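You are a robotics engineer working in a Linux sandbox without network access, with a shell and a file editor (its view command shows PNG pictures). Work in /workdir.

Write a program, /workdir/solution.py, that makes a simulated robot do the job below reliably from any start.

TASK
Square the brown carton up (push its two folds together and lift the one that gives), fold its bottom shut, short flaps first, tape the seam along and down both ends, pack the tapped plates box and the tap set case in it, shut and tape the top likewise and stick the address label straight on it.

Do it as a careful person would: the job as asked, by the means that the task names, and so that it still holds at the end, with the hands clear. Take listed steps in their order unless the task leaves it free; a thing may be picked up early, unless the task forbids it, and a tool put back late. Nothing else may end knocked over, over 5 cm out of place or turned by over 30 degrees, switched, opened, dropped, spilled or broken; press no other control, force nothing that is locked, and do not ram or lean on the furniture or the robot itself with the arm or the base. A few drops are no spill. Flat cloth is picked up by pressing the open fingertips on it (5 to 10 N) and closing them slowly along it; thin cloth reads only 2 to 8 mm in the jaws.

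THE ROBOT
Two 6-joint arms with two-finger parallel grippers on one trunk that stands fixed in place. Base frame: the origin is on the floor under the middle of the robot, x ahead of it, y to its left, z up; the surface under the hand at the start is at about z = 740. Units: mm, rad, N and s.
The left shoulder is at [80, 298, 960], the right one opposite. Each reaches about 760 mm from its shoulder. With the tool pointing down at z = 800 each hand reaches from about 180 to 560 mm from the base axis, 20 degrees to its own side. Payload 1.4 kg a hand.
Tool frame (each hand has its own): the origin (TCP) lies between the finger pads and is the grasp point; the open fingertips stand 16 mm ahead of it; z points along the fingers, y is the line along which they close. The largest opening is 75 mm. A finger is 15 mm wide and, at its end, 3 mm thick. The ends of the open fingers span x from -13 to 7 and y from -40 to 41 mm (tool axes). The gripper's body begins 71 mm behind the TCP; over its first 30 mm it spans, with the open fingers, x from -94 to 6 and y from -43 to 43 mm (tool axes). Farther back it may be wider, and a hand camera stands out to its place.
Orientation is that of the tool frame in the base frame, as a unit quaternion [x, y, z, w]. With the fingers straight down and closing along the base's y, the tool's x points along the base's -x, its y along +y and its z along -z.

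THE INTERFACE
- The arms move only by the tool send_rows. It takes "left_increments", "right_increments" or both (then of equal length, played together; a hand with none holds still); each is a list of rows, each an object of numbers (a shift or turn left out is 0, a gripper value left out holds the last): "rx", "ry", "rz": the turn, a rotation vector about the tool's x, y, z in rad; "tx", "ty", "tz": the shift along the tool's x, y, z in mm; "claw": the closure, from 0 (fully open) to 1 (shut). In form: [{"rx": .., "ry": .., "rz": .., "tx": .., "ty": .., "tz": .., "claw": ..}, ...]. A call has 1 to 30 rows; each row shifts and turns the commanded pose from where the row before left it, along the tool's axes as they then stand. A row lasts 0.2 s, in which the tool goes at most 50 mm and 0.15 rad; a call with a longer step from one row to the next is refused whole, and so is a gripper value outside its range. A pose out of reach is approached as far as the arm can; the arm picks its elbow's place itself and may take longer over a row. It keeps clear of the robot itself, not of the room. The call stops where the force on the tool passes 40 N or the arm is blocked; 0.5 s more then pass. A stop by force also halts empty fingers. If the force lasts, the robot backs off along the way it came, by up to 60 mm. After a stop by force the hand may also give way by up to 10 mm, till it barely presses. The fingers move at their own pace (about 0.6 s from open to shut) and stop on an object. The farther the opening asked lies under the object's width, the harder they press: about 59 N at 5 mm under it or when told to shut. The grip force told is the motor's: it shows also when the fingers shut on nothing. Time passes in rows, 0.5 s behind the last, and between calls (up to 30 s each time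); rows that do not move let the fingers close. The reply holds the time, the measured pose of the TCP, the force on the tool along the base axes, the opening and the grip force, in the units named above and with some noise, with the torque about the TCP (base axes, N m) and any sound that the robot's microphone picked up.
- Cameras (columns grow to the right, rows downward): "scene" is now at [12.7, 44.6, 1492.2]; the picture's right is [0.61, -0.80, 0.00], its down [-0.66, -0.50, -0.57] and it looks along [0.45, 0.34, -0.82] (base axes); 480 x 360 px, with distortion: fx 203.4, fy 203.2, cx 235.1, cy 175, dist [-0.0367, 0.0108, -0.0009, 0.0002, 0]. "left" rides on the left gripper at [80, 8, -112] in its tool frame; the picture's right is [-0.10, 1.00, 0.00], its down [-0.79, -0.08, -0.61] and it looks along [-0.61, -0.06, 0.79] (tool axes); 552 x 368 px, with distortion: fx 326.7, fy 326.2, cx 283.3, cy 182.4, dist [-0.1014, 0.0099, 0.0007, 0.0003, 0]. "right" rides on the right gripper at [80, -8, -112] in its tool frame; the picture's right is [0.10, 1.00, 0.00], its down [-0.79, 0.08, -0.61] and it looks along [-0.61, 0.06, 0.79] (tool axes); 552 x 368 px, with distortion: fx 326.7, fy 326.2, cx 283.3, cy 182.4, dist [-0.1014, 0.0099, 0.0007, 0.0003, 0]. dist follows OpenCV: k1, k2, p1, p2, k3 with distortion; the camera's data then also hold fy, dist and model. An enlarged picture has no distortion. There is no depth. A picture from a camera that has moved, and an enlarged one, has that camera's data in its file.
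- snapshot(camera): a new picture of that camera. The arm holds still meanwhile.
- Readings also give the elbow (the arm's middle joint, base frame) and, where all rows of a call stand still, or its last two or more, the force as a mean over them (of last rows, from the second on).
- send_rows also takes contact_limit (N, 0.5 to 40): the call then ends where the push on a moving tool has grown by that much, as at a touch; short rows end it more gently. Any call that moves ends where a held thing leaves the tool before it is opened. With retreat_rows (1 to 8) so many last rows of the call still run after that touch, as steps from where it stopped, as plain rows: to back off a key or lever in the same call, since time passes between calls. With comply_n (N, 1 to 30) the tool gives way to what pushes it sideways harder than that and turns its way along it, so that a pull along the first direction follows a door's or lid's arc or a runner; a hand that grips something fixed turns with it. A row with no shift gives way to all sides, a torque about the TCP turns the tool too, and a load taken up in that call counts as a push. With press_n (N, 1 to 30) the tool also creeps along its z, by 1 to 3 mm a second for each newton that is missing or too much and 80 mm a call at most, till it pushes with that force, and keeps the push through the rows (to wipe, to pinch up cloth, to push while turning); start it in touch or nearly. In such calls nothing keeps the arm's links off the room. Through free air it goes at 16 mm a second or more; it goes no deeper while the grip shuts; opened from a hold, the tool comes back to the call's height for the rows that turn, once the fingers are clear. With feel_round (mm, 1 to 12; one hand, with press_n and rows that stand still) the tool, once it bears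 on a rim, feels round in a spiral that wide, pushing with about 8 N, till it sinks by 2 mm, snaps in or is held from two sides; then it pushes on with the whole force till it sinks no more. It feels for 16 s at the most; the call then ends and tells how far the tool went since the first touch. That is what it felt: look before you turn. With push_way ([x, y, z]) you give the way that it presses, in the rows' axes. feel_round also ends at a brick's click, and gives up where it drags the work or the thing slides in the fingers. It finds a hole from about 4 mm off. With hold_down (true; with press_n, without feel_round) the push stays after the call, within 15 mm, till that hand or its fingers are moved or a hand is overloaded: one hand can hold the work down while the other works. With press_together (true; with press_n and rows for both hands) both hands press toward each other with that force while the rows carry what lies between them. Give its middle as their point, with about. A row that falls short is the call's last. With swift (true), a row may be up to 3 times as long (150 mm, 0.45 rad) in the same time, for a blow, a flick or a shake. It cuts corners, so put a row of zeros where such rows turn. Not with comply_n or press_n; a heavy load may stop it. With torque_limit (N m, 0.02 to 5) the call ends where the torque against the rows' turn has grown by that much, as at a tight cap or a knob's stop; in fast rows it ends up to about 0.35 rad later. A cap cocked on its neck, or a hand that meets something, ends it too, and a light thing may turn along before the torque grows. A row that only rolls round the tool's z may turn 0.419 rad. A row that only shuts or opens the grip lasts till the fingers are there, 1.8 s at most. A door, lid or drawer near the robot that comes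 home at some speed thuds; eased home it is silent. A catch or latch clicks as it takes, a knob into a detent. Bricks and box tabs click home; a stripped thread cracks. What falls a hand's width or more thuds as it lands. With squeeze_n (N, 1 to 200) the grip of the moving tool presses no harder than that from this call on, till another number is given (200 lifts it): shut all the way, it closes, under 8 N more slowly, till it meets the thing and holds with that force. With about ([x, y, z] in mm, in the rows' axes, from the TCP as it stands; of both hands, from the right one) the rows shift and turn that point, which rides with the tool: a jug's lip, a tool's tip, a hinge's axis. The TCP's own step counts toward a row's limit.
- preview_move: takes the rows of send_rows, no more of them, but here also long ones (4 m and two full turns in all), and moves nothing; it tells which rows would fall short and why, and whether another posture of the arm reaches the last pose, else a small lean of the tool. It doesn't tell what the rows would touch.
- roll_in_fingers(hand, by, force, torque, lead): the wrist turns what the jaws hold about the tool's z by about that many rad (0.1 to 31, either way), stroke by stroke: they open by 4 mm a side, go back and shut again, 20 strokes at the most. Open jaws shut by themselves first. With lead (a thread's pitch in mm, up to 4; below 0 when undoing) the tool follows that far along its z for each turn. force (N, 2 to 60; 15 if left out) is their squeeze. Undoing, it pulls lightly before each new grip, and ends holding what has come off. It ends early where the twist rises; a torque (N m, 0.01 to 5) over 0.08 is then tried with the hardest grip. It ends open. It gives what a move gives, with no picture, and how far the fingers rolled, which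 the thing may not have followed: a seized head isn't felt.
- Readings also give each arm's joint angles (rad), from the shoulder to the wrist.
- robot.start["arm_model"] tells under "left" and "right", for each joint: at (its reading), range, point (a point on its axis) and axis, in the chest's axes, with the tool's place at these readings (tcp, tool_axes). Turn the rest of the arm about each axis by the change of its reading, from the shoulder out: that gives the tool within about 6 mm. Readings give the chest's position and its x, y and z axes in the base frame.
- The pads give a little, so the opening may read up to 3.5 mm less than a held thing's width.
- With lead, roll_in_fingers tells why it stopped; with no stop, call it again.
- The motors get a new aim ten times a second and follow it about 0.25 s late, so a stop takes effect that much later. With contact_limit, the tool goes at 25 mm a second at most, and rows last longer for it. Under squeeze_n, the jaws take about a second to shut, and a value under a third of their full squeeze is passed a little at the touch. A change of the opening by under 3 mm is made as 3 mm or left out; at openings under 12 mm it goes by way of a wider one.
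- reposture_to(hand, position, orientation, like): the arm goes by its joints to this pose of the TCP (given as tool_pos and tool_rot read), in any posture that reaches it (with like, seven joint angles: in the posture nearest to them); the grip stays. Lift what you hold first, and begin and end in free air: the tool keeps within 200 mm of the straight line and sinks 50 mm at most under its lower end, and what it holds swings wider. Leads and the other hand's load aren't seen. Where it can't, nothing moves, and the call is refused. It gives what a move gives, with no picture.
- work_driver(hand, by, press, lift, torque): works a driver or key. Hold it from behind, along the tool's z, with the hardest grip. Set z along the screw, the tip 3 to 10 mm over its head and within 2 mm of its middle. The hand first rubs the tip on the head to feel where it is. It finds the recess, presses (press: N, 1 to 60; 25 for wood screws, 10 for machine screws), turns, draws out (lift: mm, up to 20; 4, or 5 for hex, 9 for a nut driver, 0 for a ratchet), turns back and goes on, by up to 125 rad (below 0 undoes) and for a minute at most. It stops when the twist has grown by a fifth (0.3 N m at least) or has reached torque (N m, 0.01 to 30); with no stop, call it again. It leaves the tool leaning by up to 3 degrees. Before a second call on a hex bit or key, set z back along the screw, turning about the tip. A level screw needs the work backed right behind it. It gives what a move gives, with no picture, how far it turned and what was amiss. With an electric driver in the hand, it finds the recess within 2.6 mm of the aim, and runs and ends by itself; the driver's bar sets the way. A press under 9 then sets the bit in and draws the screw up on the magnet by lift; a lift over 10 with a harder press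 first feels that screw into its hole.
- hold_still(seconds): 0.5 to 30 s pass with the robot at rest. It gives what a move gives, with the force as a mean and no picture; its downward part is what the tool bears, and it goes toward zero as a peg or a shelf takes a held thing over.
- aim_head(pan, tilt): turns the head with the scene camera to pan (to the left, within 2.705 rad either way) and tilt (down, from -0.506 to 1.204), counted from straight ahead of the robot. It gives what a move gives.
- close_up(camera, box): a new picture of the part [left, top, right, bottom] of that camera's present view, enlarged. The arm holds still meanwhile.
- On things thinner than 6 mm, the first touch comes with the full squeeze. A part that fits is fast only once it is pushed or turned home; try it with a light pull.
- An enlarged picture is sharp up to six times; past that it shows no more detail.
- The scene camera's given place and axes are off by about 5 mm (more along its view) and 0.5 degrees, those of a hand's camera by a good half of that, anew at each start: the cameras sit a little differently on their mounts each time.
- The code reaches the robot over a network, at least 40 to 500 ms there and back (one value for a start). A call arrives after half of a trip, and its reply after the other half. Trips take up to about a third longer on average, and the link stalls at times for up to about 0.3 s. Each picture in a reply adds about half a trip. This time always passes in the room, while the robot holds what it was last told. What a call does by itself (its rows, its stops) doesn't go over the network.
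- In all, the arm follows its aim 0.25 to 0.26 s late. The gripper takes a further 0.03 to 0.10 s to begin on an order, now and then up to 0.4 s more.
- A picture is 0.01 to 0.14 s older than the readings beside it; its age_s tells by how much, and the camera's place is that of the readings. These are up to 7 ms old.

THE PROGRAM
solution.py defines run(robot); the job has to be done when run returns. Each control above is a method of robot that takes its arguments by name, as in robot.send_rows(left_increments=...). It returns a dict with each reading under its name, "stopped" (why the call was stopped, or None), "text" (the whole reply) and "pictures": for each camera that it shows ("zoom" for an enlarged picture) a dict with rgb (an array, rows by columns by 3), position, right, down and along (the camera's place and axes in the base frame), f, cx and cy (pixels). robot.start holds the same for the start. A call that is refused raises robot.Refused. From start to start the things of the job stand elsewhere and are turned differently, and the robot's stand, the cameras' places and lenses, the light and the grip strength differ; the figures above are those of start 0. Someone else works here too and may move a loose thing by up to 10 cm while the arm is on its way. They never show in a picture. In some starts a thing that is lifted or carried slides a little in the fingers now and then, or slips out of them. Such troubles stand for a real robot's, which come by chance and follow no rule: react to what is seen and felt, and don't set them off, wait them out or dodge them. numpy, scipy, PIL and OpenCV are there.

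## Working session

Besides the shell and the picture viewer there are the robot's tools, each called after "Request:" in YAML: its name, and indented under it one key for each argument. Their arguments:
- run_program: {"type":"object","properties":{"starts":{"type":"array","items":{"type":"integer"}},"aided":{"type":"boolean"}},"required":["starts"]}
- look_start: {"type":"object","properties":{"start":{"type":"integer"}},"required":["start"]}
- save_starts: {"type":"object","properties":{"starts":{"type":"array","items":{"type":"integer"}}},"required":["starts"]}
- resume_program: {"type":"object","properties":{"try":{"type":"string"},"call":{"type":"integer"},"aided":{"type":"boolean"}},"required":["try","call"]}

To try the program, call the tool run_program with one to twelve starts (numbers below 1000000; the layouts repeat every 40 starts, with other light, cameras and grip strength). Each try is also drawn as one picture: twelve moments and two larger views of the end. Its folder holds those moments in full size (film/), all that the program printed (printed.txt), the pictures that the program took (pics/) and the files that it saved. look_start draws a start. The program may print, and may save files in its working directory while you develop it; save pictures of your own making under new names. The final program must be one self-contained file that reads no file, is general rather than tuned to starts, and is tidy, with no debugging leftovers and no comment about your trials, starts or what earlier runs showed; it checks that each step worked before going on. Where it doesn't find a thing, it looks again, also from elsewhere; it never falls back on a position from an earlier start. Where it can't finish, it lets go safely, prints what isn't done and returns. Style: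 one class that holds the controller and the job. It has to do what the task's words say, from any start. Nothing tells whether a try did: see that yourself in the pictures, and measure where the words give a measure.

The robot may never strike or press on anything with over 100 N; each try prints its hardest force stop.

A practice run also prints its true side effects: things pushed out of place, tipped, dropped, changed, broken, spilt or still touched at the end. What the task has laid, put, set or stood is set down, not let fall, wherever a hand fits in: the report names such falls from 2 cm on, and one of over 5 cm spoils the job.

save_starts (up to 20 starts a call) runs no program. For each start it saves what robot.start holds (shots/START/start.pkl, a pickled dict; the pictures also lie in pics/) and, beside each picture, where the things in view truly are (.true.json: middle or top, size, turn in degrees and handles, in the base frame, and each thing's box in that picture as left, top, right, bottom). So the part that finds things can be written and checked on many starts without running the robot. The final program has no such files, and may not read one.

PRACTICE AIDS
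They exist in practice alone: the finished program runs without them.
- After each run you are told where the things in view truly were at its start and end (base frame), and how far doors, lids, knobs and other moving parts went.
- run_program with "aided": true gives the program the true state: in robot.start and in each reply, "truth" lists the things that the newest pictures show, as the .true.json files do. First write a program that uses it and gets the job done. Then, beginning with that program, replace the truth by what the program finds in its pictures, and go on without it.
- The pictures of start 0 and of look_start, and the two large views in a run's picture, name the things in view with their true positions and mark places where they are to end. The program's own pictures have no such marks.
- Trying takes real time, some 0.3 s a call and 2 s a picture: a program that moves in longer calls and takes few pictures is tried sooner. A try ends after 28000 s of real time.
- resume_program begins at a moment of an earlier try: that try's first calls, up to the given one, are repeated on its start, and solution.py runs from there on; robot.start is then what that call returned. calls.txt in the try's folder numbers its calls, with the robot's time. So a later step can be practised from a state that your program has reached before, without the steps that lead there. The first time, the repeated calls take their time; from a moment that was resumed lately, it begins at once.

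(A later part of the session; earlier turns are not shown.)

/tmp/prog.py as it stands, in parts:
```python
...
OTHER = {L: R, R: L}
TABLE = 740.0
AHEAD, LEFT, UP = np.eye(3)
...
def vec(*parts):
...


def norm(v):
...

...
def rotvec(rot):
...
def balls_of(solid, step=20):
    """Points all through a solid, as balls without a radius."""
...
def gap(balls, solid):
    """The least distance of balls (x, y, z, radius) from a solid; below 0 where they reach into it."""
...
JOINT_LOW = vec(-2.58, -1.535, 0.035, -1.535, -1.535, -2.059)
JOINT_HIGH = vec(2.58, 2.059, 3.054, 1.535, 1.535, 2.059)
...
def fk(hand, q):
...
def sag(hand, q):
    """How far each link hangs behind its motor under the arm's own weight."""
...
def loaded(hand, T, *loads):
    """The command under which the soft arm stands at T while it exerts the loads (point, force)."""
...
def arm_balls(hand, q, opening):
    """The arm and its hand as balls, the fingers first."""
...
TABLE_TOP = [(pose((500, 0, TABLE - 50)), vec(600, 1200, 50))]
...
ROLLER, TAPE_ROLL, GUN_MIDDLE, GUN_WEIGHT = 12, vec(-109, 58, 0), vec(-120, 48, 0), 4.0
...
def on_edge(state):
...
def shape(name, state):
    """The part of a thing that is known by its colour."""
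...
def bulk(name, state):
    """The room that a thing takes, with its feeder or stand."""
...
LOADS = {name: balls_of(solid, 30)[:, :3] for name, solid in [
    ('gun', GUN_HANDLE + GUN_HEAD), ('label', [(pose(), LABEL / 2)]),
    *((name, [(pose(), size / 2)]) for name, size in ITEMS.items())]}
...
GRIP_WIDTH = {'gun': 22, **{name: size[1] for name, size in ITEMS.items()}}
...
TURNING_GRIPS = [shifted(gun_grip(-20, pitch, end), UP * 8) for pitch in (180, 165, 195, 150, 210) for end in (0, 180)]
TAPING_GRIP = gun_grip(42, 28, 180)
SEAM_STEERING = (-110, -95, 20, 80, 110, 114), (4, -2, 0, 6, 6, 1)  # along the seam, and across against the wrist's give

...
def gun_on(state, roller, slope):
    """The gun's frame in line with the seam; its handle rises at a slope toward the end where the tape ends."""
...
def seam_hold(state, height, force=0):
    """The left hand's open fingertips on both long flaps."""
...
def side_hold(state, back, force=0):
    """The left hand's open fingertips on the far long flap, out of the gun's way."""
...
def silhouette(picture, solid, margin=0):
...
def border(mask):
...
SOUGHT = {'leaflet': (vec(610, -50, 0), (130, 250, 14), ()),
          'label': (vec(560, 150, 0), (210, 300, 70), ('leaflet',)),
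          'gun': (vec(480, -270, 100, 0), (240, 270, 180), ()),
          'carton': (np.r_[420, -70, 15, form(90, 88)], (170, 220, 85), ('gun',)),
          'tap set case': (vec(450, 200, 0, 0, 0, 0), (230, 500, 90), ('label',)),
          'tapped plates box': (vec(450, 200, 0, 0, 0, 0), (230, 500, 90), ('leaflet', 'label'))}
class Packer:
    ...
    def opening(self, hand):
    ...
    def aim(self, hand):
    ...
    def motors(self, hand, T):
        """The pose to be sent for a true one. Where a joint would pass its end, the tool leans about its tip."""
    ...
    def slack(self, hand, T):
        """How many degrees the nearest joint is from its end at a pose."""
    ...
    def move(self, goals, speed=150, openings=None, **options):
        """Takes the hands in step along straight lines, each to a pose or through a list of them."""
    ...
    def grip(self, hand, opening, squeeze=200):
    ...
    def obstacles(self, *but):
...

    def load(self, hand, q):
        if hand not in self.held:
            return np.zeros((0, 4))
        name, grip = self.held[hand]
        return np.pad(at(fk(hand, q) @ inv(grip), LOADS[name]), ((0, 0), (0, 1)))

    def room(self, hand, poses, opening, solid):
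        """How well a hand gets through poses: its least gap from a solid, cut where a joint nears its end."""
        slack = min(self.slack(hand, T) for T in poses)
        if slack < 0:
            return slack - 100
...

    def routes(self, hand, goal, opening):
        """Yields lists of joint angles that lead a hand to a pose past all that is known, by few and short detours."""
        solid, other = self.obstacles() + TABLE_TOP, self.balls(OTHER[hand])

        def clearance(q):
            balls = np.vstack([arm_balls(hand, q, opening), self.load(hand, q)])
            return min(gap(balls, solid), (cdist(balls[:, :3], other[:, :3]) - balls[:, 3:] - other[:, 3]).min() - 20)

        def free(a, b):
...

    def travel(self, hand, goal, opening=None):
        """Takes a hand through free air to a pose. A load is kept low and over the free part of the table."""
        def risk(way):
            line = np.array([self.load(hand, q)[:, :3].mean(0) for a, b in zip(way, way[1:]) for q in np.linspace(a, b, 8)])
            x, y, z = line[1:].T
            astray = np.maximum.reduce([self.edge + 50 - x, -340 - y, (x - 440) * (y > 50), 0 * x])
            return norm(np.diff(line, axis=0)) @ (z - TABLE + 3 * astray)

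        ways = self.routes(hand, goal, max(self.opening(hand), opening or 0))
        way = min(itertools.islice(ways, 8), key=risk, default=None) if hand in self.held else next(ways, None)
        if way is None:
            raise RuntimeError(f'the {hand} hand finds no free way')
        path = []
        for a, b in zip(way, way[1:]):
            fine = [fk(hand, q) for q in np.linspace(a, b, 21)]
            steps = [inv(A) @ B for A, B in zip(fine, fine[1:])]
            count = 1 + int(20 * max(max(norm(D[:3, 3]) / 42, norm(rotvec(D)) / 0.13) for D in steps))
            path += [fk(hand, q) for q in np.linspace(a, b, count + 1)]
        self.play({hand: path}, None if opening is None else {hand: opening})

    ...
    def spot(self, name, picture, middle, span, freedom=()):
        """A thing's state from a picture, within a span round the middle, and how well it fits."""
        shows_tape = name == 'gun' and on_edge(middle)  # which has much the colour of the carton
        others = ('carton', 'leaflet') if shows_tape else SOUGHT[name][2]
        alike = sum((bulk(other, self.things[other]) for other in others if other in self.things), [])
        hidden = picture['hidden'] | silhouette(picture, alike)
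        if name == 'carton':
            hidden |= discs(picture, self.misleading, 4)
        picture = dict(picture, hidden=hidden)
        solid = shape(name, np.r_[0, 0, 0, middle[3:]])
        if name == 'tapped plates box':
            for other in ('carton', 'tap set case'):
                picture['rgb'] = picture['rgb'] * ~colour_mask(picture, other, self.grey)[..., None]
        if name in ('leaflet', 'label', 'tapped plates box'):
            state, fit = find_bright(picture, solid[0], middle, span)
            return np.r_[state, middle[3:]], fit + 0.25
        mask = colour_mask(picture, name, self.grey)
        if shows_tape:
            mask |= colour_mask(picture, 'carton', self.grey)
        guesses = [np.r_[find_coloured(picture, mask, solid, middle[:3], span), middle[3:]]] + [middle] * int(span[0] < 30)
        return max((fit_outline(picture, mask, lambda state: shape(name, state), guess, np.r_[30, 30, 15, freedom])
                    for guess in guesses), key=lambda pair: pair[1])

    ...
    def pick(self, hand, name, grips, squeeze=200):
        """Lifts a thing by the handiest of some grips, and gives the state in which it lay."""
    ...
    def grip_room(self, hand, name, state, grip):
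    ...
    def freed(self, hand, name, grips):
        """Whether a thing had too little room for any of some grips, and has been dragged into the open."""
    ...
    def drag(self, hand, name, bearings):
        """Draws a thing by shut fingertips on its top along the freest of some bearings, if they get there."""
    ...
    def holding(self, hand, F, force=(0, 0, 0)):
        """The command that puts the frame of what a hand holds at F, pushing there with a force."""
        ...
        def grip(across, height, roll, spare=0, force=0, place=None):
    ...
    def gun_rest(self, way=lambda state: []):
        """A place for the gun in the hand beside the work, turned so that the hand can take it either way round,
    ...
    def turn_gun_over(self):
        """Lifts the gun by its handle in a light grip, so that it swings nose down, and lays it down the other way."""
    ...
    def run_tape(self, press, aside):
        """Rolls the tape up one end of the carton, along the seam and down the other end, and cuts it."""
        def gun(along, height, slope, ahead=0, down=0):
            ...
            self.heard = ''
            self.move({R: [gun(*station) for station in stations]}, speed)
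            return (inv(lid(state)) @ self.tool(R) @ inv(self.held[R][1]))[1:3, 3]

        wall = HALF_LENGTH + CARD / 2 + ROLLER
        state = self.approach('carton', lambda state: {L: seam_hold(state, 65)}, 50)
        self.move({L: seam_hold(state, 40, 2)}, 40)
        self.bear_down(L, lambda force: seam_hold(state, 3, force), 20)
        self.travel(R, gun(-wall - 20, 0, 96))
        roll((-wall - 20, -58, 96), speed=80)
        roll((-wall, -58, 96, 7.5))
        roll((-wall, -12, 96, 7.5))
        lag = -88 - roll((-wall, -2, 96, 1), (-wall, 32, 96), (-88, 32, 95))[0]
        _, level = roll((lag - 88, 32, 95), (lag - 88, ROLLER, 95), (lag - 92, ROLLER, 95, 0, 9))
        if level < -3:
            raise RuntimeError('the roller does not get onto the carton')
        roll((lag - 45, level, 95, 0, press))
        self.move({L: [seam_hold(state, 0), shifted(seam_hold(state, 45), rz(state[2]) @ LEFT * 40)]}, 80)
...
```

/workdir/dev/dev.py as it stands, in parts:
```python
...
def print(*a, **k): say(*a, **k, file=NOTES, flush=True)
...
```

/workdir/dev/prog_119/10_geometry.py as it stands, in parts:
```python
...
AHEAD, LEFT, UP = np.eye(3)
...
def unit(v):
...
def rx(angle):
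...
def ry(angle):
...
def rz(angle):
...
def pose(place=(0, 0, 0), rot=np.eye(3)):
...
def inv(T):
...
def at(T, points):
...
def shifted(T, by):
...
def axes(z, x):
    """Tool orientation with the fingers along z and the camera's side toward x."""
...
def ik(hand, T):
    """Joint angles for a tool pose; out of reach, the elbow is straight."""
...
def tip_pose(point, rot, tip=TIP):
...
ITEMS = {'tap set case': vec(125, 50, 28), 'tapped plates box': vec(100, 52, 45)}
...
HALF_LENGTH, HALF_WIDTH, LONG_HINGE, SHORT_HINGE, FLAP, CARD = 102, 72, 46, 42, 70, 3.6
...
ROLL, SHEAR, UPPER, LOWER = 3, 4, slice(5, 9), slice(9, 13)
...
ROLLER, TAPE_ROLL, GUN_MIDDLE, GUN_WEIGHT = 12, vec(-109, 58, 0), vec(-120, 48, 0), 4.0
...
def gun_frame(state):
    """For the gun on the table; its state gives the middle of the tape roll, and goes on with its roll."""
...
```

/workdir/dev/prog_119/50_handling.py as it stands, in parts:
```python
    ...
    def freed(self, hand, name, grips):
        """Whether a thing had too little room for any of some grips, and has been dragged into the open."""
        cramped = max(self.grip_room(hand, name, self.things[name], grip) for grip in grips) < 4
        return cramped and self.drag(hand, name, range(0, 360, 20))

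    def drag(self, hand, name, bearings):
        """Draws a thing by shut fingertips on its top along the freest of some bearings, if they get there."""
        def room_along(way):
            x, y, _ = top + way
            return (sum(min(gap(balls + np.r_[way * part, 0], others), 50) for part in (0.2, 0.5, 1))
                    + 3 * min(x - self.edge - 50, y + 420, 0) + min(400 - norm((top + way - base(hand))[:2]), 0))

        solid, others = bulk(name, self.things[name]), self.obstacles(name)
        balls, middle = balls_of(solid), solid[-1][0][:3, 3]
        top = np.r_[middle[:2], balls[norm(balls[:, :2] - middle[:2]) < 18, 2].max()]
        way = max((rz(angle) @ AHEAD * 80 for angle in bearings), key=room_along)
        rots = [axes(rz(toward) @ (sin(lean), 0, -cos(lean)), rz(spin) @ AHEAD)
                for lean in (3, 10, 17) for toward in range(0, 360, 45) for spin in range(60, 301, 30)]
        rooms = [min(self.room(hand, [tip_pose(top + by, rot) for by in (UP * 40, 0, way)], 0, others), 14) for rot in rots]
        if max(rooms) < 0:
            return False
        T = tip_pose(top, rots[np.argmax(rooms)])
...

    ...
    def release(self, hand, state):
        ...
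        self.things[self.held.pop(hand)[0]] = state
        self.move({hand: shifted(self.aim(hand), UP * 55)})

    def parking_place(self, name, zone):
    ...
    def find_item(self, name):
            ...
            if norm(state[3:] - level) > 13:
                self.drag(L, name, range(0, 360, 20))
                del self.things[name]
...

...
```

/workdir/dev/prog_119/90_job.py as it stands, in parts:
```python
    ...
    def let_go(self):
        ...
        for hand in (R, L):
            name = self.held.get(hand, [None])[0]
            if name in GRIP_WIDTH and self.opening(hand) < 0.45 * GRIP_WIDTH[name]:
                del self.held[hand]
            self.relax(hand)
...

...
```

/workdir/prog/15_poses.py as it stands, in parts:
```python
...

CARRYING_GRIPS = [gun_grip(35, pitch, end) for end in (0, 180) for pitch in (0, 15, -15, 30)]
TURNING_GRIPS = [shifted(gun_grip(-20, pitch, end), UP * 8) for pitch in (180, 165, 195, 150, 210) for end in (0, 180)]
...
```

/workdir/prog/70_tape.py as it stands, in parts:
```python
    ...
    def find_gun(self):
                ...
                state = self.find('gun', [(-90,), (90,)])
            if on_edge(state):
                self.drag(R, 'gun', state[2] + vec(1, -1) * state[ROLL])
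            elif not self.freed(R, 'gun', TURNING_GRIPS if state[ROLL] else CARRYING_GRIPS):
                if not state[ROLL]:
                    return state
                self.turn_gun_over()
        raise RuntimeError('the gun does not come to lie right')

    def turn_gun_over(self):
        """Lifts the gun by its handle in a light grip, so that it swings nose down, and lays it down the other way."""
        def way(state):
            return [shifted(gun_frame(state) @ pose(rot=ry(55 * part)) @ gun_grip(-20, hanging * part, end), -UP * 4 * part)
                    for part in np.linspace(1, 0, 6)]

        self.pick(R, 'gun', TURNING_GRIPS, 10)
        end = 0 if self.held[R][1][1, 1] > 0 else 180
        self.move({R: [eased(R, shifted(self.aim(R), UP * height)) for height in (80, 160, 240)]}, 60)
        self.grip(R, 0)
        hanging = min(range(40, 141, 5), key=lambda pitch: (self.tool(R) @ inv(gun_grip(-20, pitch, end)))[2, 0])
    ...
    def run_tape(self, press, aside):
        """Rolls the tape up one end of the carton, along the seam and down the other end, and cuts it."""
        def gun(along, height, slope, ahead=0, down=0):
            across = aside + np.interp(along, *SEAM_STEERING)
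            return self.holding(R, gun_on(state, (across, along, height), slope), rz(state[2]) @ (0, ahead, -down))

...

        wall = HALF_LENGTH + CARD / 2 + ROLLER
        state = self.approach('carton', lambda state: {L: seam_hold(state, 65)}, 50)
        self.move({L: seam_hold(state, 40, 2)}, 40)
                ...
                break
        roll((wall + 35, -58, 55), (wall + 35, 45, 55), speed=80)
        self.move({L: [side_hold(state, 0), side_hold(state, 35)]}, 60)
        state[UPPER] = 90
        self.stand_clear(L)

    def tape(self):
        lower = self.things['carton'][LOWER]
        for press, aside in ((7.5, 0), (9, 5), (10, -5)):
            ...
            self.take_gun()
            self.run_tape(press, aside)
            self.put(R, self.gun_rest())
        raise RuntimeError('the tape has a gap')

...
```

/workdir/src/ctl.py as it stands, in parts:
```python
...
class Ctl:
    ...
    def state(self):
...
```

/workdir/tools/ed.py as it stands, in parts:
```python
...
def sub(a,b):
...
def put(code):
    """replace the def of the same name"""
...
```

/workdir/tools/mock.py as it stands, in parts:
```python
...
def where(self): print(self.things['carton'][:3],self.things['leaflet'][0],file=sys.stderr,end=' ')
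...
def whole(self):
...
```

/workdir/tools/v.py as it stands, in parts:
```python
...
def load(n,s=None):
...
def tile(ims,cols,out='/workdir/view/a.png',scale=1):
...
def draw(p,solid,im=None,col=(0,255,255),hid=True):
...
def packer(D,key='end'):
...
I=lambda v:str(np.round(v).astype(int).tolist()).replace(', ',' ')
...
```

View /workdir/view/a.png

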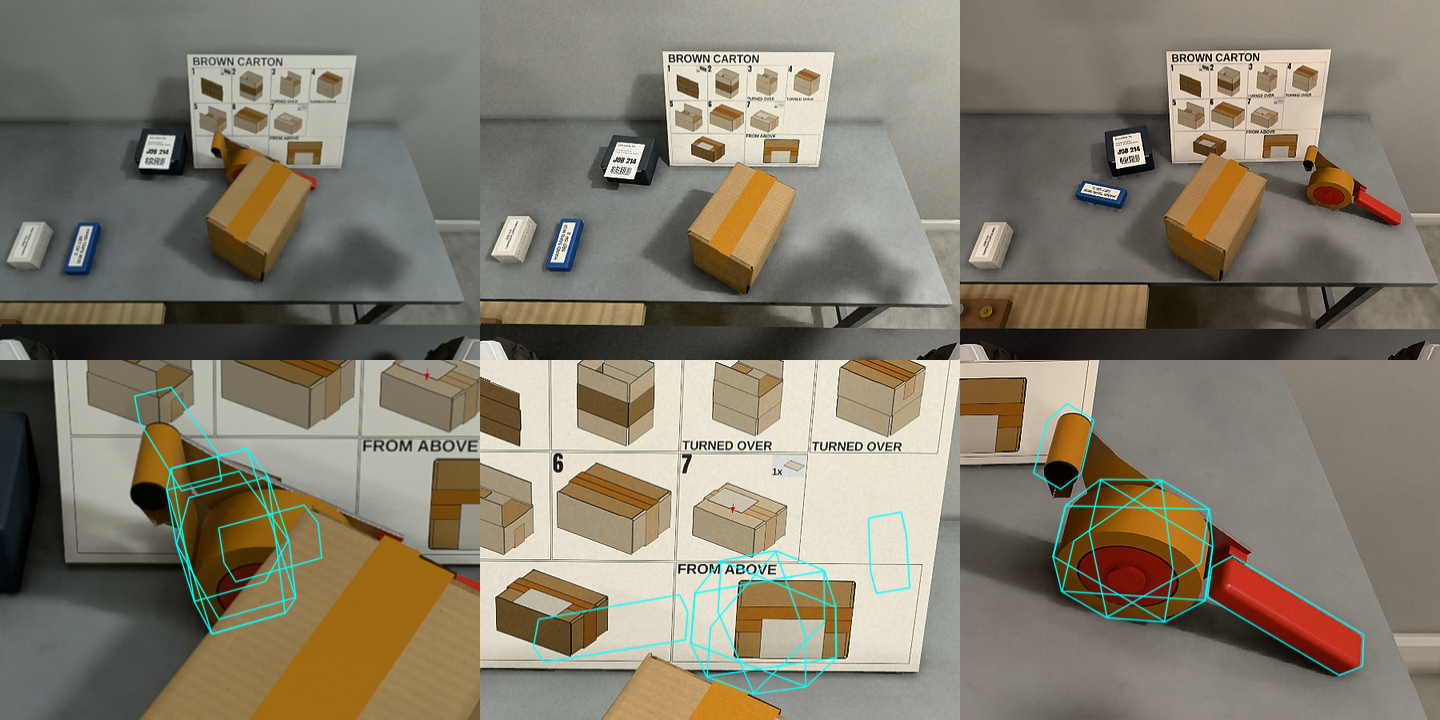

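```bash
cd /workdir && ./show fit_outline find_coloured colour_mask shape axes tip_pose frame tape_shows at_work; grep -n "^SOUGHT" -A8 prog/20_vision.py prog/10_geometry.py | cut -d- -f3- | cut -c1-150; grep -n "GRIP_WIDTH\|^LOADS" prog/*
```

```text
def fit_outline(picture, mask, solid_of, state, freedom):
    """The state near a given one whose solid has the mask's outline; and how well they agree, up to 1."""
    pixel = norm(vec(*state[:2], TABLE) - picture['pose'][:3, 3]) / picture['focus'][0]
    unseen = np.pad(binary_dilation(picture['hidden'], iterations=2)[2:-2, 2:-2], 2, constant_values=True)
    outside = distance_transform_edt(~(mask | unseen))
    rim = np.argwhere(border(mask) & ~unseen & silhouette(picture, solid_of(state), 35))[:, ::-1]
    rim = rim[::1 + len(rim) // 300]
    free = np.flatnonzero(freedom)
    shares = np.linspace(0, 1, 4)[:, None, None, None]

    def changed(change):
        return state + np.bincount(free, change * freedom[free], len(state))

    def misfit(change):
        pixels = project(picture, corners(solid_of(changed(change))))
        depths = []
        for box in pixels:
            hull = box[cv2.convexHull(np.float32(box), returnPoints=False)[:, 0]]
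            normals = (np.roll(hull, -1, 0) - hull)[:, ::-1] * (1, -1)
            depths.append(((rim @ normals.T - (hull * normals).sum(1)) / (norm(normals) + 1e-9)).max(1))
        edges = pixels[:, EDGES[:, 0]] * shares + pixels[:, EDGES[:, 1]] * (1 - shares)
        beyond = np.maximum(sample(outside, edges, 0).ravel() - 0.5, 0)
        return np.r_[(np.min(depths, 0) + 0.5) * pixel, 0.5 * beyond * pixel, 3 * change]

    change = np.zeros(len(free))
    for loss in ('soft_l1', 'cauchy'):
        change = least_squares(misfit, change, loss=loss, f_scale=2, xtol=1e-3, ftol=1e-4, max_nfev=25).x
    solid = solid_of(changed(change))
    model = silhouette(picture, solid) & ~unseen
    spilt = mask & silhouette(picture, solid, 35) & ~binary_fill_holes(silhouette(picture, solid, 2)) & ~unseen
    outline = border(binary_fill_holes(silhouette(picture, solid))) & ~unseen
    met = (distance_transform_edt(~border(mask))[outline] * pixel < 4).sum() / max(outline.sum(), 20)
    return changed(change), (met + (model & mask).sum() / max((model | spilt).sum(), 50)) / 2

def find_coloured(picture, mask, solid, middle, span):
    """About where a solid, given at the origin, lies within a mask."""
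    points = balls_of(solid, 25)[:, :3]
    points = np.random.default_rng(0).permutation(points)[:120]
    image = cv2.GaussianBlur(np.where(picture['hidden'], 0.3, mask), (0, 0), 2)

    def score(states, step):
        return sample(image, project(picture, spread(points, states)), 0.3).mean(-1)

    return search(score, middle, span, 20, norm(points[:, :2]).max())[0]

def colour_mask(picture, name, grey):
    red, green, blue = channels(picture, grey)
    mask = {'carton': (red - blue > 0.34) & (red - green > 0.13) & (red - green < 0.65), 'gun': red - green > 0.65,
            'tap set case': blue - red > 0.22}[name]
    return binary_opening(binary_fill_holes(mask & ~picture['hidden']), iterations=2)

def shape(name, state):
    """The part of a thing that is known by its colour."""
    if name == 'carton':
        return carton_solid(state)
    if name == 'gun':
        red = GUN_UNDERSIDE if state[ROLL] else GUN_HANDLE + GUN_HUB
        return placed(gun_frame(state), GUN_HANDLE + GUN_HEAD[1:] if on_edge(state) else red)
    if name == 'label':
        return [(on_table(state, LABEL_LEVEL - TABLE), LABEL / 2)]
    if name == 'leaflet':
        return [(leaflet_frame(state), vec(148.5, 210, 1))]
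    return [(item_frame(name, state), ITEMS[name] / 2)]

def axes(z, x):
    """Tool orientation with the fingers along z and the camera's side toward x."""
    z = unit(z)
    x = unit(x - np.dot(x, z) * z)
    return np.column_stack([x, cross(z, x), z])

def tip_pose(point, rot, tip=TIP):
    return pose(point - rot @ tip, rot)

def frame(name, state):
    """The frame in which a thing's grips are given. An item on its side is gripped as if it lay flat."""
    if name in ITEMS:
        return item_frame(name, state * (1, 1, 1, 0, 0, 1))
    return gun_frame(state) if name == 'gun' else shape(name, state)[0][0]

def tape_shows(picture, grey, points, across):
    """Whether all the points are of a deeper orange than the card on both sides of them."""
    red, green, _ = channels(picture, grey)
    tape, card = (np.median([sample(red - green, project(picture, points + across * side)) for side in sides], 0)
                  for sides in ((-12, -6, 0, 6, 12), (-52, -46, -40, 40, 46, 52)))
    return np.all(tape - card > 0.045)

    def at_work(self):
        """The carton's state. If it has been moved off the work spot, it is slid back first."""
        if norm((self.find('carton')[:3] - self.work_spot()) / (45, 45, 12)) > 1:
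            self.shove(self.work_spot())
        return self.things['carton']


          'label': (vec(560, 150, 0), (210, 300, 70), ('leaflet',)),
          'gun': (vec(480, -270, 100, 0), (240, 270, 180), ()),
          'carton': (np.r_[420, -70, 15, form(90, 88)], (170, 220, 85), ('gun',)),
          'tap set case': (vec(450, 200, 0, 0, 0, 0), (230, 500, 90), ('label',)),
          'tapped plates box': (vec(450, 200, 0, 0, 0, 0), (230, 500, 90), ('leaflet', 'label'))}
prog/10_geometry.py:376:LOADS = {name: balls_of(solid, 30)[:, :3] for name, solid in [
prog/15_poses.py:6:GRIP_WIDTH = {'gun': 22, **{name: size[1] for name, size in ITEMS.items()}}
prog/50_handling.py:13:        width, grip = GRIP_WIDTH[name], None
prog/50_handling.py:32:        return min(self.room(hand, [shifted(T, UP * height) for height in (0, 8, 55)], GRIP_WIDTH[name] + 20,
prog/90_job.py:8:            if name in GRIP_WIDTH and self.opening(hand) < 0.45 * GRIP_WIDTH[name]:
```

```bash
cd /workdir && cat > /tmp/e.py <<'E'
exec(open('/workdir/tools/ed.py').read())
sub('(4, -2, 0, 6, 6, 1)','(4, -3, -3, 6, 5, -2)')
sub('''SEAM_STEERING = (-110, -95, 20, 80, 110, 114), (4, -3, -3, 6, 5, -2)  # along the seam, and across against the wrist's give
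''','''# Places along the seam, and how far across it the roller is steered there against the give of the wrist and the grip.
SEAM_STEERING = (-110, -95, 20, 80, 110, 114), (4, -3, -3, 6, 5, -2)
''')
sub('''    model = silhouette(picture, solid) & ~unseen
''','''    whole = silhouette(picture, solid)
    model = whole & ~unseen
''')
sub('''border(binary_fill_holes(silhouette(picture, solid))) & ~unseen''','''border(binary_fill_holes(whole)) & ~unseen''')
sub('''max((model | spilt).sum(), 50)) / 2''','''max((model | spilt).sum(), whole.sum() / 5, 50)) / 2''')
sub('''        others = ('carton', 'leaflet') if shows_tape else SOUGHT[name][2]
''','''        others = ('carton',) if shows_tape else SOUGHT[name][2]
''')
sub('''        if name == 'carton':
            hidden |= discs''','''        if name == 'carton' or shows_tape:
            hidden |= discs''')
E
python3 /tmp/e.py; grep -n "misleading\|drawings" prog/* | cut -c1-190; cat > /tmp/a.py <<'E'
exec(open('/workdir/tools/v.py').read())
from multiprocessing import Pool
def one(s):
    D=load(119,s);o=[]
    for q in D['pics']:
        for name,state,fit,*_ in q.get('spots',[]):
            if fit>.7 and name in('carton','gun','tap set case'):
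                w=silhouette(q,shape(name,state));v=(w&~binary_dilation(q['hidden'],iterations=2)).sum()/max(w.sum(),1)
                if v<.35:o.append((q['n'],name[:3],round(float(v),2),round(float(fit),2)))
    return s,o[:8]
with Pool(4) as P:
    for r in P.map(one,[139,140,141,142,145,146,147,148]):print(r)
E
python3 /tmp/a.py
```

```text
prog/30_motion.py:17:        self.misleading = None  # balls on what would mislead a search for the carton by its colour
prog/40_look.py:38:            hidden |= discs(picture, self.misleading, 4)
prog/40_look.py:134:        self.misleading = brown(silhouette(overview, leaflet), leaflet[0][0])
prog/40_look.py:138:        self.misleading = np.r_[self.misleading, brown(~silhouette(overview, table, 4), pose(UP * TABLE))]
prog/85_label.py:31:        self.misleading = np.r_[self.misleading, balls_of([(label_place(state), LABEL / 2 + (5, 5, 0))], 5)]
(139, [(678, 'car', 0.23, 0.95)])
(140, [(662, 'car', 0.24, 0.96)])
(141, [(679, 'car', 0.24, 0.92)])
(142, [(570, 'car', 0.33, 0.93), (708, 'car', 0.26, 0.91)])
(145, [(674, 'car', 0.21, 0.9)])
(146, [(696, 'car', 0.27, 0.95)])
(147, [(673, 'car', 0.25, 0.91)])
(148, [(513, 'car', 0.35, 0.93), (654, 'car', 0.23, 0.91)])
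```

```bash
cd /workdir && cat > /tmp/e.py <<'E'
exec(open('/workdir/tools/ed.py').read())
sub('whole.sum() / 5','whole.sum() / 8')
E
python3 /tmp/e.py; cat > /tmp/a.py <<'E'
exec(open('/workdir/tools/v.py').read())
from multiprocessing import Pool
def one(a):
    run,s,k=a;D=load(run,s);p=packer(D);o=[];ims=[]
    P=[q for q in D['pics'] if q['n']>k and any(x[0]=='gun' and x[4][0]>100 and on_edge(x[1]) for x in q.get('spots',[]))]
    q=P[0];p.things=q['things'];middle,span,_=SOUGHT['gun']
    seen=[p.spot('gun',q,np.r_[middle[:3]+UP*span*sector,rest],vec(1,1,.25)*span) for rest in(-90,90) for sector in(-.75,-.25,.25,.75)]
    seen.sort(key=lambda x:-x[1])
    return [(I(a),round(float(b),2)) for a,b in seen[:4]],draw(q,shape('gun',seen[0][0]))
with Pool(4) as P: r=P.map(one,[(120,201,637),(120,204,610),(120,208,510),(119,138,705)])
for a,_ in r:print(a)
tile([b[30:300,100:] for _,b in r],4)
E
python3 /tmp/a.py
```

```text
[('[557 8 201 90]', 0.87), ('[557 8 201 90]', 0.87), ('[554 8 201 -90]', 0.86), ('[554 8 201 -90]', 0.86)]
[('[467 -97 -19 -90]', 0.0), ('[438 -53 -2 -90]', 0.0), ('[334 -47 151 -90]', 0.0), ('[348 -38 184 -90]', 0.0)]
[('[504 -332 69 -90]', 0.66), ('[505 -332 69 -90]', 0.61), ('[508 -327 183 -90]', 0.57), ('[505 -331 70 90]', 0.55)]
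[('[667 -419 142 -90]', 0.76), ('[667 -419 142 -90]', 0.76), ('[666 -416 141 90]', 0.6), ('[671 -420 -37 90]', 0.45)]
```

View /workdir/view/a.png

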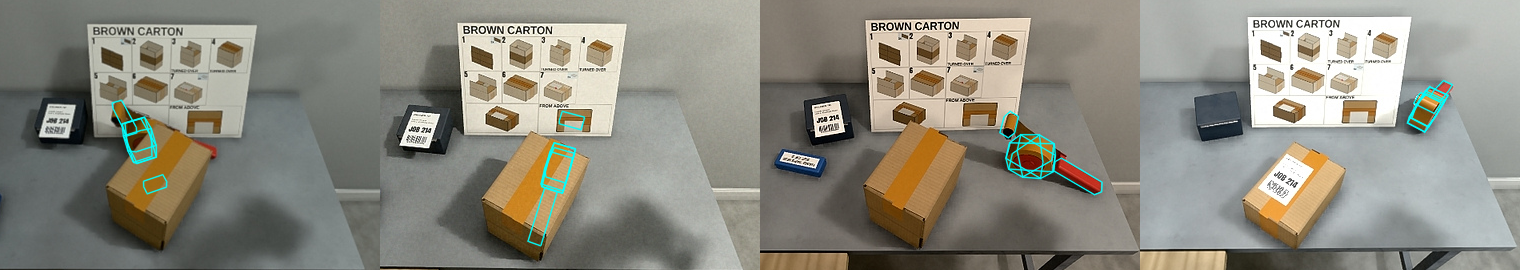

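```bash
cd /workdir && sed -n 374,378p prog/10_geometry.py; cat > /tmp/e.py <<'E'
exec(open('/workdir/tools/ed.py').read())
sub('''        roll((wall + 35, -58, 55), (wall + 35, 45, 55), speed=80)
        self.move({L: [side_hold(state, 0), side_hold(state, 35)]}, 60)
        state[UPPER] = 90
''','''        state[UPPER] = 90
        roll((wall + 30, -58, 52), (wall + 30, 35, 52), (50, 35, 66), (0, 35, 85), (-wall - 20, 35, 96), speed=160)
        self.put(R, rest)
        self.move({L: [side_hold(state, 0), side_hold(state, 35)]}, 60)
''')
sub('''        """Rolls the tape up one end of the carton, along the seam and down the other end, and cuts it."""
''','''        """Rolls the tape up one end of the carton, along the seam and down the other end, and cuts it.
        The gun goes back the way it came, which keeps it over the table."""
''')
sub('''        wall = HALF_LENGTH + CARD / 2 + ROLLER
''','''        wall, rest = HALF_LENGTH + CARD / 2 + ROLLER, self.gun_rest()
''')
sub('''            self.run_tape(press, aside)
            self.put(R, self.gun_rest())
''','''            self.run_tape(press, aside)
''')
sub('''GRIP_WIDTH = {'gun': 22, **{name: size[1] for name, size in ITEMS.items()}}
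''','''

def grip_width(name, grip):
    if name == 'gun':
        return 56 if abs(grip[2, 1]) > 0.5 else 22
    return ITEMS[name][1] if name in ITEMS else 0
''')
sub('''CARRYING_GRIPS = [''','''def flank_grip(point, angle, end, lean):
    """The fingers on both flanks of the gun, coming to a point of it from an angle in its plane."""
    return pose(point, rz(angle) @ ry(lean - 90) @ rz(90 + end))


def flank_grips(roll):
    """Grips for the gun on edge: at the tape roll's rim, and at the roller if that stands up."""
    places = [(TAPE_ROLL + rz(angle) @ AHEAD * 46, angle) for angle in {90: range(45, 136, 15), -90: (-90, -105, -120)}[roll]]
    places += [(vec(0, 0, 0), angle) for angle in (-70, -50, -30) if roll < 0]
    return [flank_grip(*place, end, lean) for lean in (0, 20, -20) for place in places for end in (0, 180)]


CARRYING_GRIPS = [''')
sub('''        width, grip = GRIP_WIDTH[name], None
''','''        width, grip = grip_width(name, grips[0]), None
''')
sub('''GRIP_WIDTH[name] + 20,
                             self.obstacles(name)), 16)''','''grip_width(name, grip) + 20,
                             self.obstacles(name)), 16)''')
sub('''            name = self.held.get(hand, [None])[0]
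            if name in GRIP_WIDTH and self.opening(hand) < 0.45 * GRIP_WIDTH[name]:
''','''            if hand in self.held and max(self.opening(hand), 0) < 0.45 * grip_width(*self.held[hand]):
''')
sub('''            if on_edge(state):
                self.drag(R, 'gun', state[2] + vec(1, -1) * state[ROLL])
            elif not self.freed(R, 'gun', TURNING_GRIPS if state[ROLL] else CARRYING_GRIPS):
                if not state[ROLL]:
                    return state
                self.turn_gun_over()
        raise RuntimeError('the gun does not come to lie right')
''','''            if on_edge(state):
                if not self.freed(R, 'gun', flank_grips(state[ROLL])):
                    self.lay_gun_flat()
            elif not self.freed(R, 'gun', TURNING_GRIPS if state[ROLL] else CARRYING_GRIPS):
                if not state[ROLL]:
                    return state
                self.turn_gun_over()
        raise RuntimeError('the gun does not come to lie right')

    def lay_gun_flat(self):
        """Lifts the gun that stands on edge, and sets it down leaning so far that it sinks onto its side."""
        roll = self.things['gun'][ROLL]
        self.pick(R, 'gun', flank_grips(roll))
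        grip, foot = self.held[R][1], vec(0, 50 - 0.7 * roll, -29)
        squared = pose(grip[:3, 3], axes(grip[:3, 2] * (1, 1, 0), grip[:3, 0]))
        self.held[R] = 'gun', tip_pose(foot, rx(roll / 3), foot) @ squared
        self.put(R, self.gun_rest())
''')
sub('''        self.move({hand: shifted(self.aim(hand), UP * 55)})
''','''        closing = self.aim(hand)[:3, 1]
        self.move({hand: shifted(self.aim(hand), unit(UP - closing * closing[2]) * 55)})
''')
sub("self.drag(hand, name, range(0, 360, 20))","self.drag(hand, name)")
sub("self.drag(L, name, range(0, 360, 20))","self.drag(L, name)")
sub("def drag(self, hand, name, bearings):","def drag(self, hand, name):")
sub("along the freest of some bearings, if they get there","the freest way, if they get there")
sub("for angle in bearings)","for angle in range(0, 360, 20))")
E
python3 /tmp/e.py; grep -n "held\[L\] = 'label'\|held\[L\]" prog/85*; cat > /tmp/a.py <<'E'
exec(open('/workdir/tools/v.py').read())
D=load(120,204);p=packer(D,7);st=p.things['carton'];g=p.things.pop('gun');p.held[R]='gun',TAPING_GRIP
def at_(h,T):
    p.sent[h]=p.motors(h,T);p.readings[h+'_tool_pos']=p.sent[h][:3,3];p.readings[h+'_tool_rot']=Rotation.from_matrix(p.sent[h][:3,:3]).as_quat()
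def play(paths,*a):
    P=paths[R];print(len(P))
    for T in P[::4]+P[-1:]:
        G=T@inv(TAPING_GRIP);print('  com',I(at(G,GUN_MIDDLE)),'nose',I(G[:3,3]),'v',I(G[:3,1]*10),'q',I(np.degrees(ik(R,T))))
p.play=play;print(g,p.edge)
at_(L,seam_hold(st,3));at_(R,p.holding(R,shifted(gun_frame(g),UP*42)))
for k in range(2): p.travel(R,p.holding(R,gun_on(st,(0,-134,0),96)))
at_(L,side_hold(st,0));at_(R,p.holding(R,gun_on(st,(0,-134,35),96)))
p.travel(R,p.holding(R,shifted(gun_frame(g),UP*40)))
print([round(p.slack(R,p.holding(R,gun_on(st,(0,a,h),s)))) for a,h,s in((144,-58,52),(144,35,52),(50,35,66),(0,35,85),(-134,35,96))])
E
python3 /tmp/a.py
```

```text
LOADS = {name: balls_of(solid, 30)[:, :3] for name, solid in [
    ('gun', GUN_HANDLE + GUN_HEAD), ('label', [(pose(), LABEL / 2)]),
    *((name, [(pose(), size / 2)]) for name, size in ITEMS.items())]}
18:        self.held[L], self.lifted[L] = ('label', label_grip(-14, grip[1])), self.aim(L)
22:        side = self.held[L][1][:3, 0] @ LEFT
27:        del self.held[L]
[ 400. -380.   50.    0.] 236.0
46
  com [406 -390 825] nose [520 -330 833] v [-8 6 0] q [-47 32 115 37 31 82]
  com [406 -408 832] nose [534 -388 833] v [-5 8 3] q [-53 35 116 43 38 96]
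  com [403 -429 832] nose [532 -437 819] v [-3 8 6] q [-56 38 118 48 43 107]
  com [460 -471 888] nose [589 -477 902] v [-4 8 4] q [-54 39 104 50 50 107]
  com [460 -461 918] nose [578 -428 959] v [-6 8 0] q [-53 36 99 46 48 88]
  com [455 -459 933] nose [550 -383 977] v [-7 5 -4] q [-51 33 94 42 46 70]
  com [451 -472 939] nose [518 -364 962] v [-7 1 -7] q [-50 30 89 39 43 51]
  com [454 -503 948] nose [496 -382 931] v [-6 -3 -8] q [-49 26 85 35 41 33]
  com [482 -475 958] nose [495 -353 917] v [-4 -6 -7] q [-42 26 80 35 41 21]
  com [529 -389 973] nose [500 -282 906] v [0 -8 -6] q [-27 27 73 38 43 6]
  com [562 -288 995] nose [512 -214 902] v [4 -8 -4] q [-12 28 66 40 45 -9]
  com [576 -173 1024] nose [527 -132 911] v [8 -6 -1] q [2 29 59 42 47 -23]
  com [575 -142 1032] nose [530 -108 916] v [9 -5 -1] q [6 29 57 43 48 -27]
31
  com [406 -390 825] nose [520 -330 833] v [-8 6 0] q [-47 32 115 37 31 82]
  com [442 -371 866] nose [523 -273 890] v [-9 3 -3] q [-40 33 103 38 37 66]
  com [471 -348 903] nose [505 -225 926] v [-8 -1 -6] q [-34 33 91 40 42 50]
  com [499 -321 938] nose [485 -192 943] v [-5 -4 -8] q [-27 34 80 41 47 34]
  com [529 -289 976] nose [479 -173 948] v [0 -6 -8] q [-20 34 68 42 53 18]
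  com [560 -249 1021] nose [496 -157 956] v [4 -6 -6] q [-13 35 56 43 58 2]
  com [580 -210 1063] nose [522 -139 973] v [7 -6 -4] q [-8 35 47 44 62 -10]
  com [600 -142 1060] nose [566 -105 941] v [8 -6 0] q [6 30 53 39 44 -24]
  com [575 -142 1032] nose [530 -108 916] v [9 -5 -1] q [6 29 57 43 48 -27]
34
  com [575 -142 1067] nose [529 -109 951] v [9 -5 -1] q [6 34 41 54 48 -27]
  com [566 -267 1000] nose [515 -288 882] v [9 -5 1] q [2 37 40 72 30 -52]
  com [534 -318 964] nose [463 -332 857] v [8 -6 0] q [-2 38 46 74 26 -48]
  com [489 -341 922] nose [401 -306 835] v [4 -9 -2] q [-10 37 57 68 26 -27]
  com [451 -349 892] nose [374 -264 833] v [0 -9 -4] q [-17 36 68 62 27 -6]
  com [426 -348 873] nose [384 -230 842] v [-5 -7 -5] q [-24 35 79 56 28 14]
  com [415 -350 859] nose [424 -221 853] v [-8 -3 -5] q [-31 34 90 50 29 35]
  com [412 -361 845] nose [475 -249 854] v [-9 1 -3] q [-38 34 101 44 30 56]
  com [408 -383 828] nose [515 -310 838] v [-8 6 -1] q [-46 33 112 38 31 77]
  com [406 -390 823] nose [520 -330 831] v [-8 6 0] q [-47 33 115 37 31 82]
[42, 42, 66, 57, 12]
```

```bash
cd /workdir && cat > /tmp/e.py <<'E'
exec(open('/workdir/tools/ed.py').read())
put('''
    def travel(self, hand, goal, opening=None):
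        """Takes a hand through free air to a pose, and gives the poses that it has gone through."""
        way, path = self.route(hand, goal, max(self.opening(hand), opening or 0)), []
        for a, b in zip(way, way[1:]):
            fine = [fk(hand, q) for q in np.linspace(a, b, 21)]
            steps = [inv(A) @ B for A, B in zip(fine, fine[1:])]
            count = 1 + int(20 * max(max(norm(D[:3, 3]) / 42, norm(rotvec(D)) / 0.13) for D in steps))
            path += [fk(hand, q) for q in np.linspace(a, b, count + 1)]
        self.play({hand: path}, None if opening is None else {hand: opening})
        return path
''')
sub("def routes(","def route(")
put('''
    def route(self, hand, goal, opening):
        """Joint angles that lead a hand to a pose past all that is known, by few and short detours.
        A load is kept low and over the free part of the table."""
        def clearance(q):
            balls = np.vstack([arm_balls(hand, q, opening), self.load(hand, q)])
            return min(gap(balls, solid), (cdist(balls[:, :3], other[:, :3]) - balls[:, 3:] - other[:, 3]).min() - 20)

        def free(a, b):
            for q in np.linspace(a, b, 2 + int(abs(b - a) @ reach / 20)):
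                if clearance(q) < min(22, *(near - 3 + abs(q - end) @ reach / 12 for end, near in ends)):
                    return False
            return True

        def beside(q, spread):
            q = q + self.random.normal(0, self.random.uniform(0.15, 1) * spread / reach)
            return np.clip(q, np.maximum(JOINT_LOW + 0.15, (-1.3, -0.4, 0.7, -2, -1.3, -3)), JOINT_HIGH - 0.2)

        def leads_to(q, via):
            return np.allclose(ik(hand, fk(hand, via)), via) and clearance(via) > 22 and free(q, via)

        def detours():
            trees = [[start]], [[end]]
            for attempt in range(1500):
                grown, met = trees[attempt % 2], trees[1 - attempt % 2]
                way = grown[int(len(grown) * self.random.random() ** 3)]
                via = beside(way[-1], 130)
                if leads_to(way[-1], via):
                    grown.append(way + [via])
                    for rest in met[:1] + sorted(met[1:], key=lambda w: abs(w[-1] - via) @ reach)[:2]:
                        if free(via, rest[-1]):
                            yield (grown[-1] + rest[::-1])[::-1 if attempt % 2 else 1]

        def risk(way):
            line = np.vstack([np.linspace(a, b, 6) for a, b in zip(way, way[1:])])
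            x, y, z = np.transpose([self.load(hand, q)[:, :3].mean(0) for q in (line[1:] + line[:-1]) / 2])
            astray = np.maximum.reduce([self.edge + 50 - x, -340 - y, x - np.where(y > 50, 440, 500), 0 * x])
            return norm(np.diff(line, axis=0)) @ (z - TABLE + 3 * astray)

        solid, other = self.obstacles() + TABLE_TOP, self.balls(OTHER[hand])
        reach = vec(400, 400, 330, 240, 180, 100)
        start, end = ik(hand, self.aim(hand)), ik(hand, goal)
        ends = [(start, clearance(start)), (end, clearance(end))]
        if free(start, end):
            return [start, end]
        ways = list(itertools.islice(detours(), 5 if hand in self.held else 1))
        if not ways:
            raise RuntimeError(f'the {hand} hand finds no free way')
        if hand not in self.held:
            return ways[0]
        way = min(ways, key=risk)
        for index in self.random.integers(1, len(way) - 1, 300):
            before, old, after = way[index - 1:index + 2]
            via = beside(old + ((before + after) / 2 - old) * self.random.uniform(0, 0.3), 50)
            if risk([before, via, after]) < risk([before, old, after]) and leads_to(before, via) and free(via, after):
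                way[index] = via
        return way
''')
sub("        self.travel(R, gun(-wall - 20, 0, 96))\n","        way_here = self.travel(R, gun(-wall - 20, 0, 96))\n")
sub('''        roll((wall + 30, -58, 52), (wall + 30, 35, 52), (50, 35, 66), (0, 35, 85), (-wall - 20, 35, 96), speed=160)
        self.put(R, rest)
''','''        roll((wall + 30, -58, 52), (wall + 30, 35, 52), (50, 35, 66), (0, 35, 85), (-wall - 20, 35, 96),
             (-wall - 20, 0, 96), speed=160)
        self.play({R: way_here[::-1]})
        self.put(R, self.gun_rest())
''')
sub("wall, rest = HALF_LENGTH + CARD / 2 + ROLLER, self.gun_rest()","wall = HALF_LENGTH + CARD / 2 + ROLLER")
E
python3 /tmp/e.py; grep -n "routes\|def spread" prog/* tools/*.py| cut -c1-120; cat > /tmp/a.py <<'E'
exec(open('/workdir/tools/v.py').read())
D=load(120,204);p=packer(D,7);st=p.things['carton'];g=p.things.pop('gun');p.held[R]='gun',TAPING_GRIP
def at_(h,T):
    p.sent[h]=p.motors(h,T);p.readings[h+'_tool_pos']=p.sent[h][:3,3];p.readings[h+'_tool_rot']=Rotation.from_matrix(p.sent[h][:3,:3]).as_quat()
p.play=lambda *a:0
for H in (0,-58):
  for k in range(4):
    at_(L,seam_hold(st,3));at_(R,p.holding(R,shifted(gun_frame(g),UP*42)))
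    t=time.process_time();P=p.travel(R,p.holding(R,gun_on(st,(0,-134,H),96)));t=time.process_time()-t
    at_(L,side_hold(st,0));o=p.balls(L)
    c=min((cdist(b[:,:3],o[:,:3])-b[:,3:]-o[:,3]).min() for T in P for b in [np.vstack([arm_balls(R,ik(R,T),22),p.load(R,ik(R,T))])])
    print(H,len(P),'%.1fs'%t,round(c),*[I(at(P[i]@inv(TAPING_GRIP),GUN_MIDDLE)) for i in np.linspace(0,len(P)-1,7).astype(int)[1:]])
E
python3 /tmp/a.py
```

```text
prog/20_vision.py:79:def spread(points, states):
0 31 3.3s 143 [352 -332 814] [341 -324 815] [385 -336 835] [450 -338 876] [520 -288 932] [575 -142 1032]
0 32 3.3s 143 [330 -296 794] [411 -341 820] [497 -366 876] [513 -321 917] [536 -258 976] [575 -142 1032]
0 31 2.1s 143 [404 -356 839] [404 -343 843] [422 -344 846] [485 -309 880] [555 -235 946] [575 -142 1032]
0 29 3.5s 143 [411 -355 839] [415 -326 846] [435 -311 853] [467 -298 864] [520 -261 902] [575 -142 1032]
-58 32 2.4s 150 [364 -323 806] [373 -306 826] [395 -297 837] [434 -291 852] [507 -274 914] [576 -142 974]
-58 28 2.8s 150 [414 -360 842] [423 -335 848] [443 -325 849] [491 -311 857] [532 -280 880] [576 -142 974]
-58 28 2.8s 150 [413 -359 839] [422 -335 846] [440 -324 850] [485 -312 864] [526 -281 889] [576 -142 974]
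-58 31 2.5s 150 [397 -351 836] [389 -335 839] [414 -328 845] [470 -309 863] [541 -267 901] [576 -142 974]
```

```bash
cd /workdir && ./show loaded joint_torques; grep -n "ITEM_WEIGHT" prog/* | head -3; grep -n "self.load(" prog/*| cut -c1-150
```

```text
def loaded(hand, T, *loads):
    """The command under which the soft arm stands at T while it exerts the loads (point, force)."""
    q = ik(hand, T)
    return fk(hand, q + sum(torques(hand, q, point, force) for point, force in loads) * (1 / STIFFNESS + SAG))

prog/10_geometry.py:252:ITEM_WEIGHT, ITEM_SQUEEZE = 1.5, 22
prog/50_handling.py:71:        weight = (at(F, GUN_MIDDLE), UP * GUN_WEIGHT) if name == 'gun' else (F[:3, 3], UP * ITEM_WEIGHT)
prog/30_motion.py:132:        return np.vstack([balls, self.load(hand, q)])
prog/30_motion.py:151:            balls = np.vstack([arm_balls(hand, q, opening), self.load(hand, q)])
prog/30_motion.py:181:            x, y, z = np.transpose([self.load(hand, q)[:, :3].mean(0) for q in (line[1:] + line[:-1]) / 2])
```

```bash
cd /workdir && cat > /tmp/e.py <<'E'
exec(open('/workdir/tools/ed.py').read())
put('''
    def load(self, hand, q):
        """Balls on what a hand holds; the gun makes the arm sag."""
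        if hand not in self.held:
            return np.zeros((0, 4))
        (name, grip), T = self.held[hand], fk(hand, q)
        if name == 'gun':
            T = loaded(hand, T, (at(T @ inv(grip), GUN_MIDDLE), -UP * GUN_WEIGHT))
        return np.pad(at(T @ inv(grip), LOADS[name]), ((0, 0), (0, 1)))
''')
sub("self.travel(R, gun(-wall - 20, 0, 96))","self.travel(R, gun(-wall - 25, -20, 96))")
sub("""(-wall - 20, 35, 96),
             (-wall - 20, 0, 96), speed=160)""","""(-wall - 25, 35, 96),
             (-wall - 25, -20, 96), speed=160)""")
E
python3 /tmp/e.py; sed -i 's/for H in (0,-58)/for H in (-20,)/; s/-134/-139/' /tmp/a.py; python3 /tmp/a.py; cat > /tmp/b.py <<'E'
exec(open('/workdir/tools/v.py').read())
D=load(120,208);p=packer(D,7);p.things.pop('gun')
for roll in(-90,90):
  for x,y in((330,-300),(450,-380),(520,-330),(580,-400),(640,-420)):
    o=''
    for yaw in range(0,360,20):
        s=vec(x,y,yaw,roll);r=max(p.grip_room(R,'gun',s,g) for g in flank_grips(roll))
        o+='x' if gap(balls_of(bulk('gun',s)),p.obstacles('gun'))<-3 else '#' if r>4 else '.'
    print(roll,x,y,o)
print([(k,round(p.grip_room(R,'gun',vec(664,-421,141,-90),g))) for k,g in enumerate(flank_grips(-90)) if p.grip_room(R,'gun',vec(664,-421,141,-90),g)>0])
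for roll in(-90,90):
  G=flank_grips(roll);o=[]
  for grip in G[:len(G)//3]:
    foot=vec(0,50-.7*roll,-29);p.held[R]='gun',tip_pose(foot,rx(roll/3),foot)@grip;s=p.gun_rest();T=gun_frame(s)@p.held[R][1]
    o.append('%s s%d g%d'%(I(s[:3]),p.slack(R,T),gap(arm_balls(R,ik(R,T),75),p.obstacles()+TABLE_TOP)))
  print(*o)
E
python3 /tmp/b.py
```

```text
-20 29 5.2s 143 [413 -362 842] [421 -342 853] [445 -333 862] [480 -327 876] [535 -277 917] [580 -145 1012]
-20 28 7.1s 143 [408 -364 843] [412 -347 853] [426 -346 860] [468 -348 878] [525 -287 921] [580 -145 1012]
-20 28 4.2s 143 [418 -359 843] [431 -331 853] [453 -317 856] [501 -295 867] [540 -273 882] [580 -145 1012]
-20 31 4.3s 143 [383 -326 837] [354 -293 841] [358 -287 843] [438 -291 863] [514 -277 898] [580 -145 1012]
-90 330 -300 x#################
-90 450 -380 ##################
-90 520 -330 #########xxx######
-90 580 -400 ###########xx#####
-90 640 -420 ####.######xxx####
90 330 -300 x#################
90 450 -380 ##################
90 520 -330 xx#######xxx######
90 580 -400 #xxx#######xx#####
90 640 -420 ##xxxx#####xxxx###
[(10, 16), (32, 16), (34, 16)]
[400 -380 180] s29 g18 [400 -380 -60] s30 g33 [430 -380 -60] s2 g24 [400 -380 -60] s16 g32 [400 -330 30] s8 g14 [430 -355 -50] s10 g30 [400 -330 160] s18 g-31 [430 -380 -60] s24 g32 [400 -380 140] s16 g-36 [430 -380 140] s15 g-20 [430 -380 140] s14 g-34 [400 -380 130] s21 g-30
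[400 -355 60] s20 g-38 [460 -330 90] s7 g-15 [460 -355 70] s27 g-23 [460 -380 80] s17 g38 [430 -355 60] s34 g23 [460 -380 70] s16 g40 [430 -355 50] s27 g41 [460 -355 80] s14 g41 [460 -355 50] s20 g40 [460 -330 80] s19 g38 [460 -355 80] s17 g38 [460 -355 70] s24 g22 [460 -355 70] s20 g34 [430 -380 60] s27 g3
```

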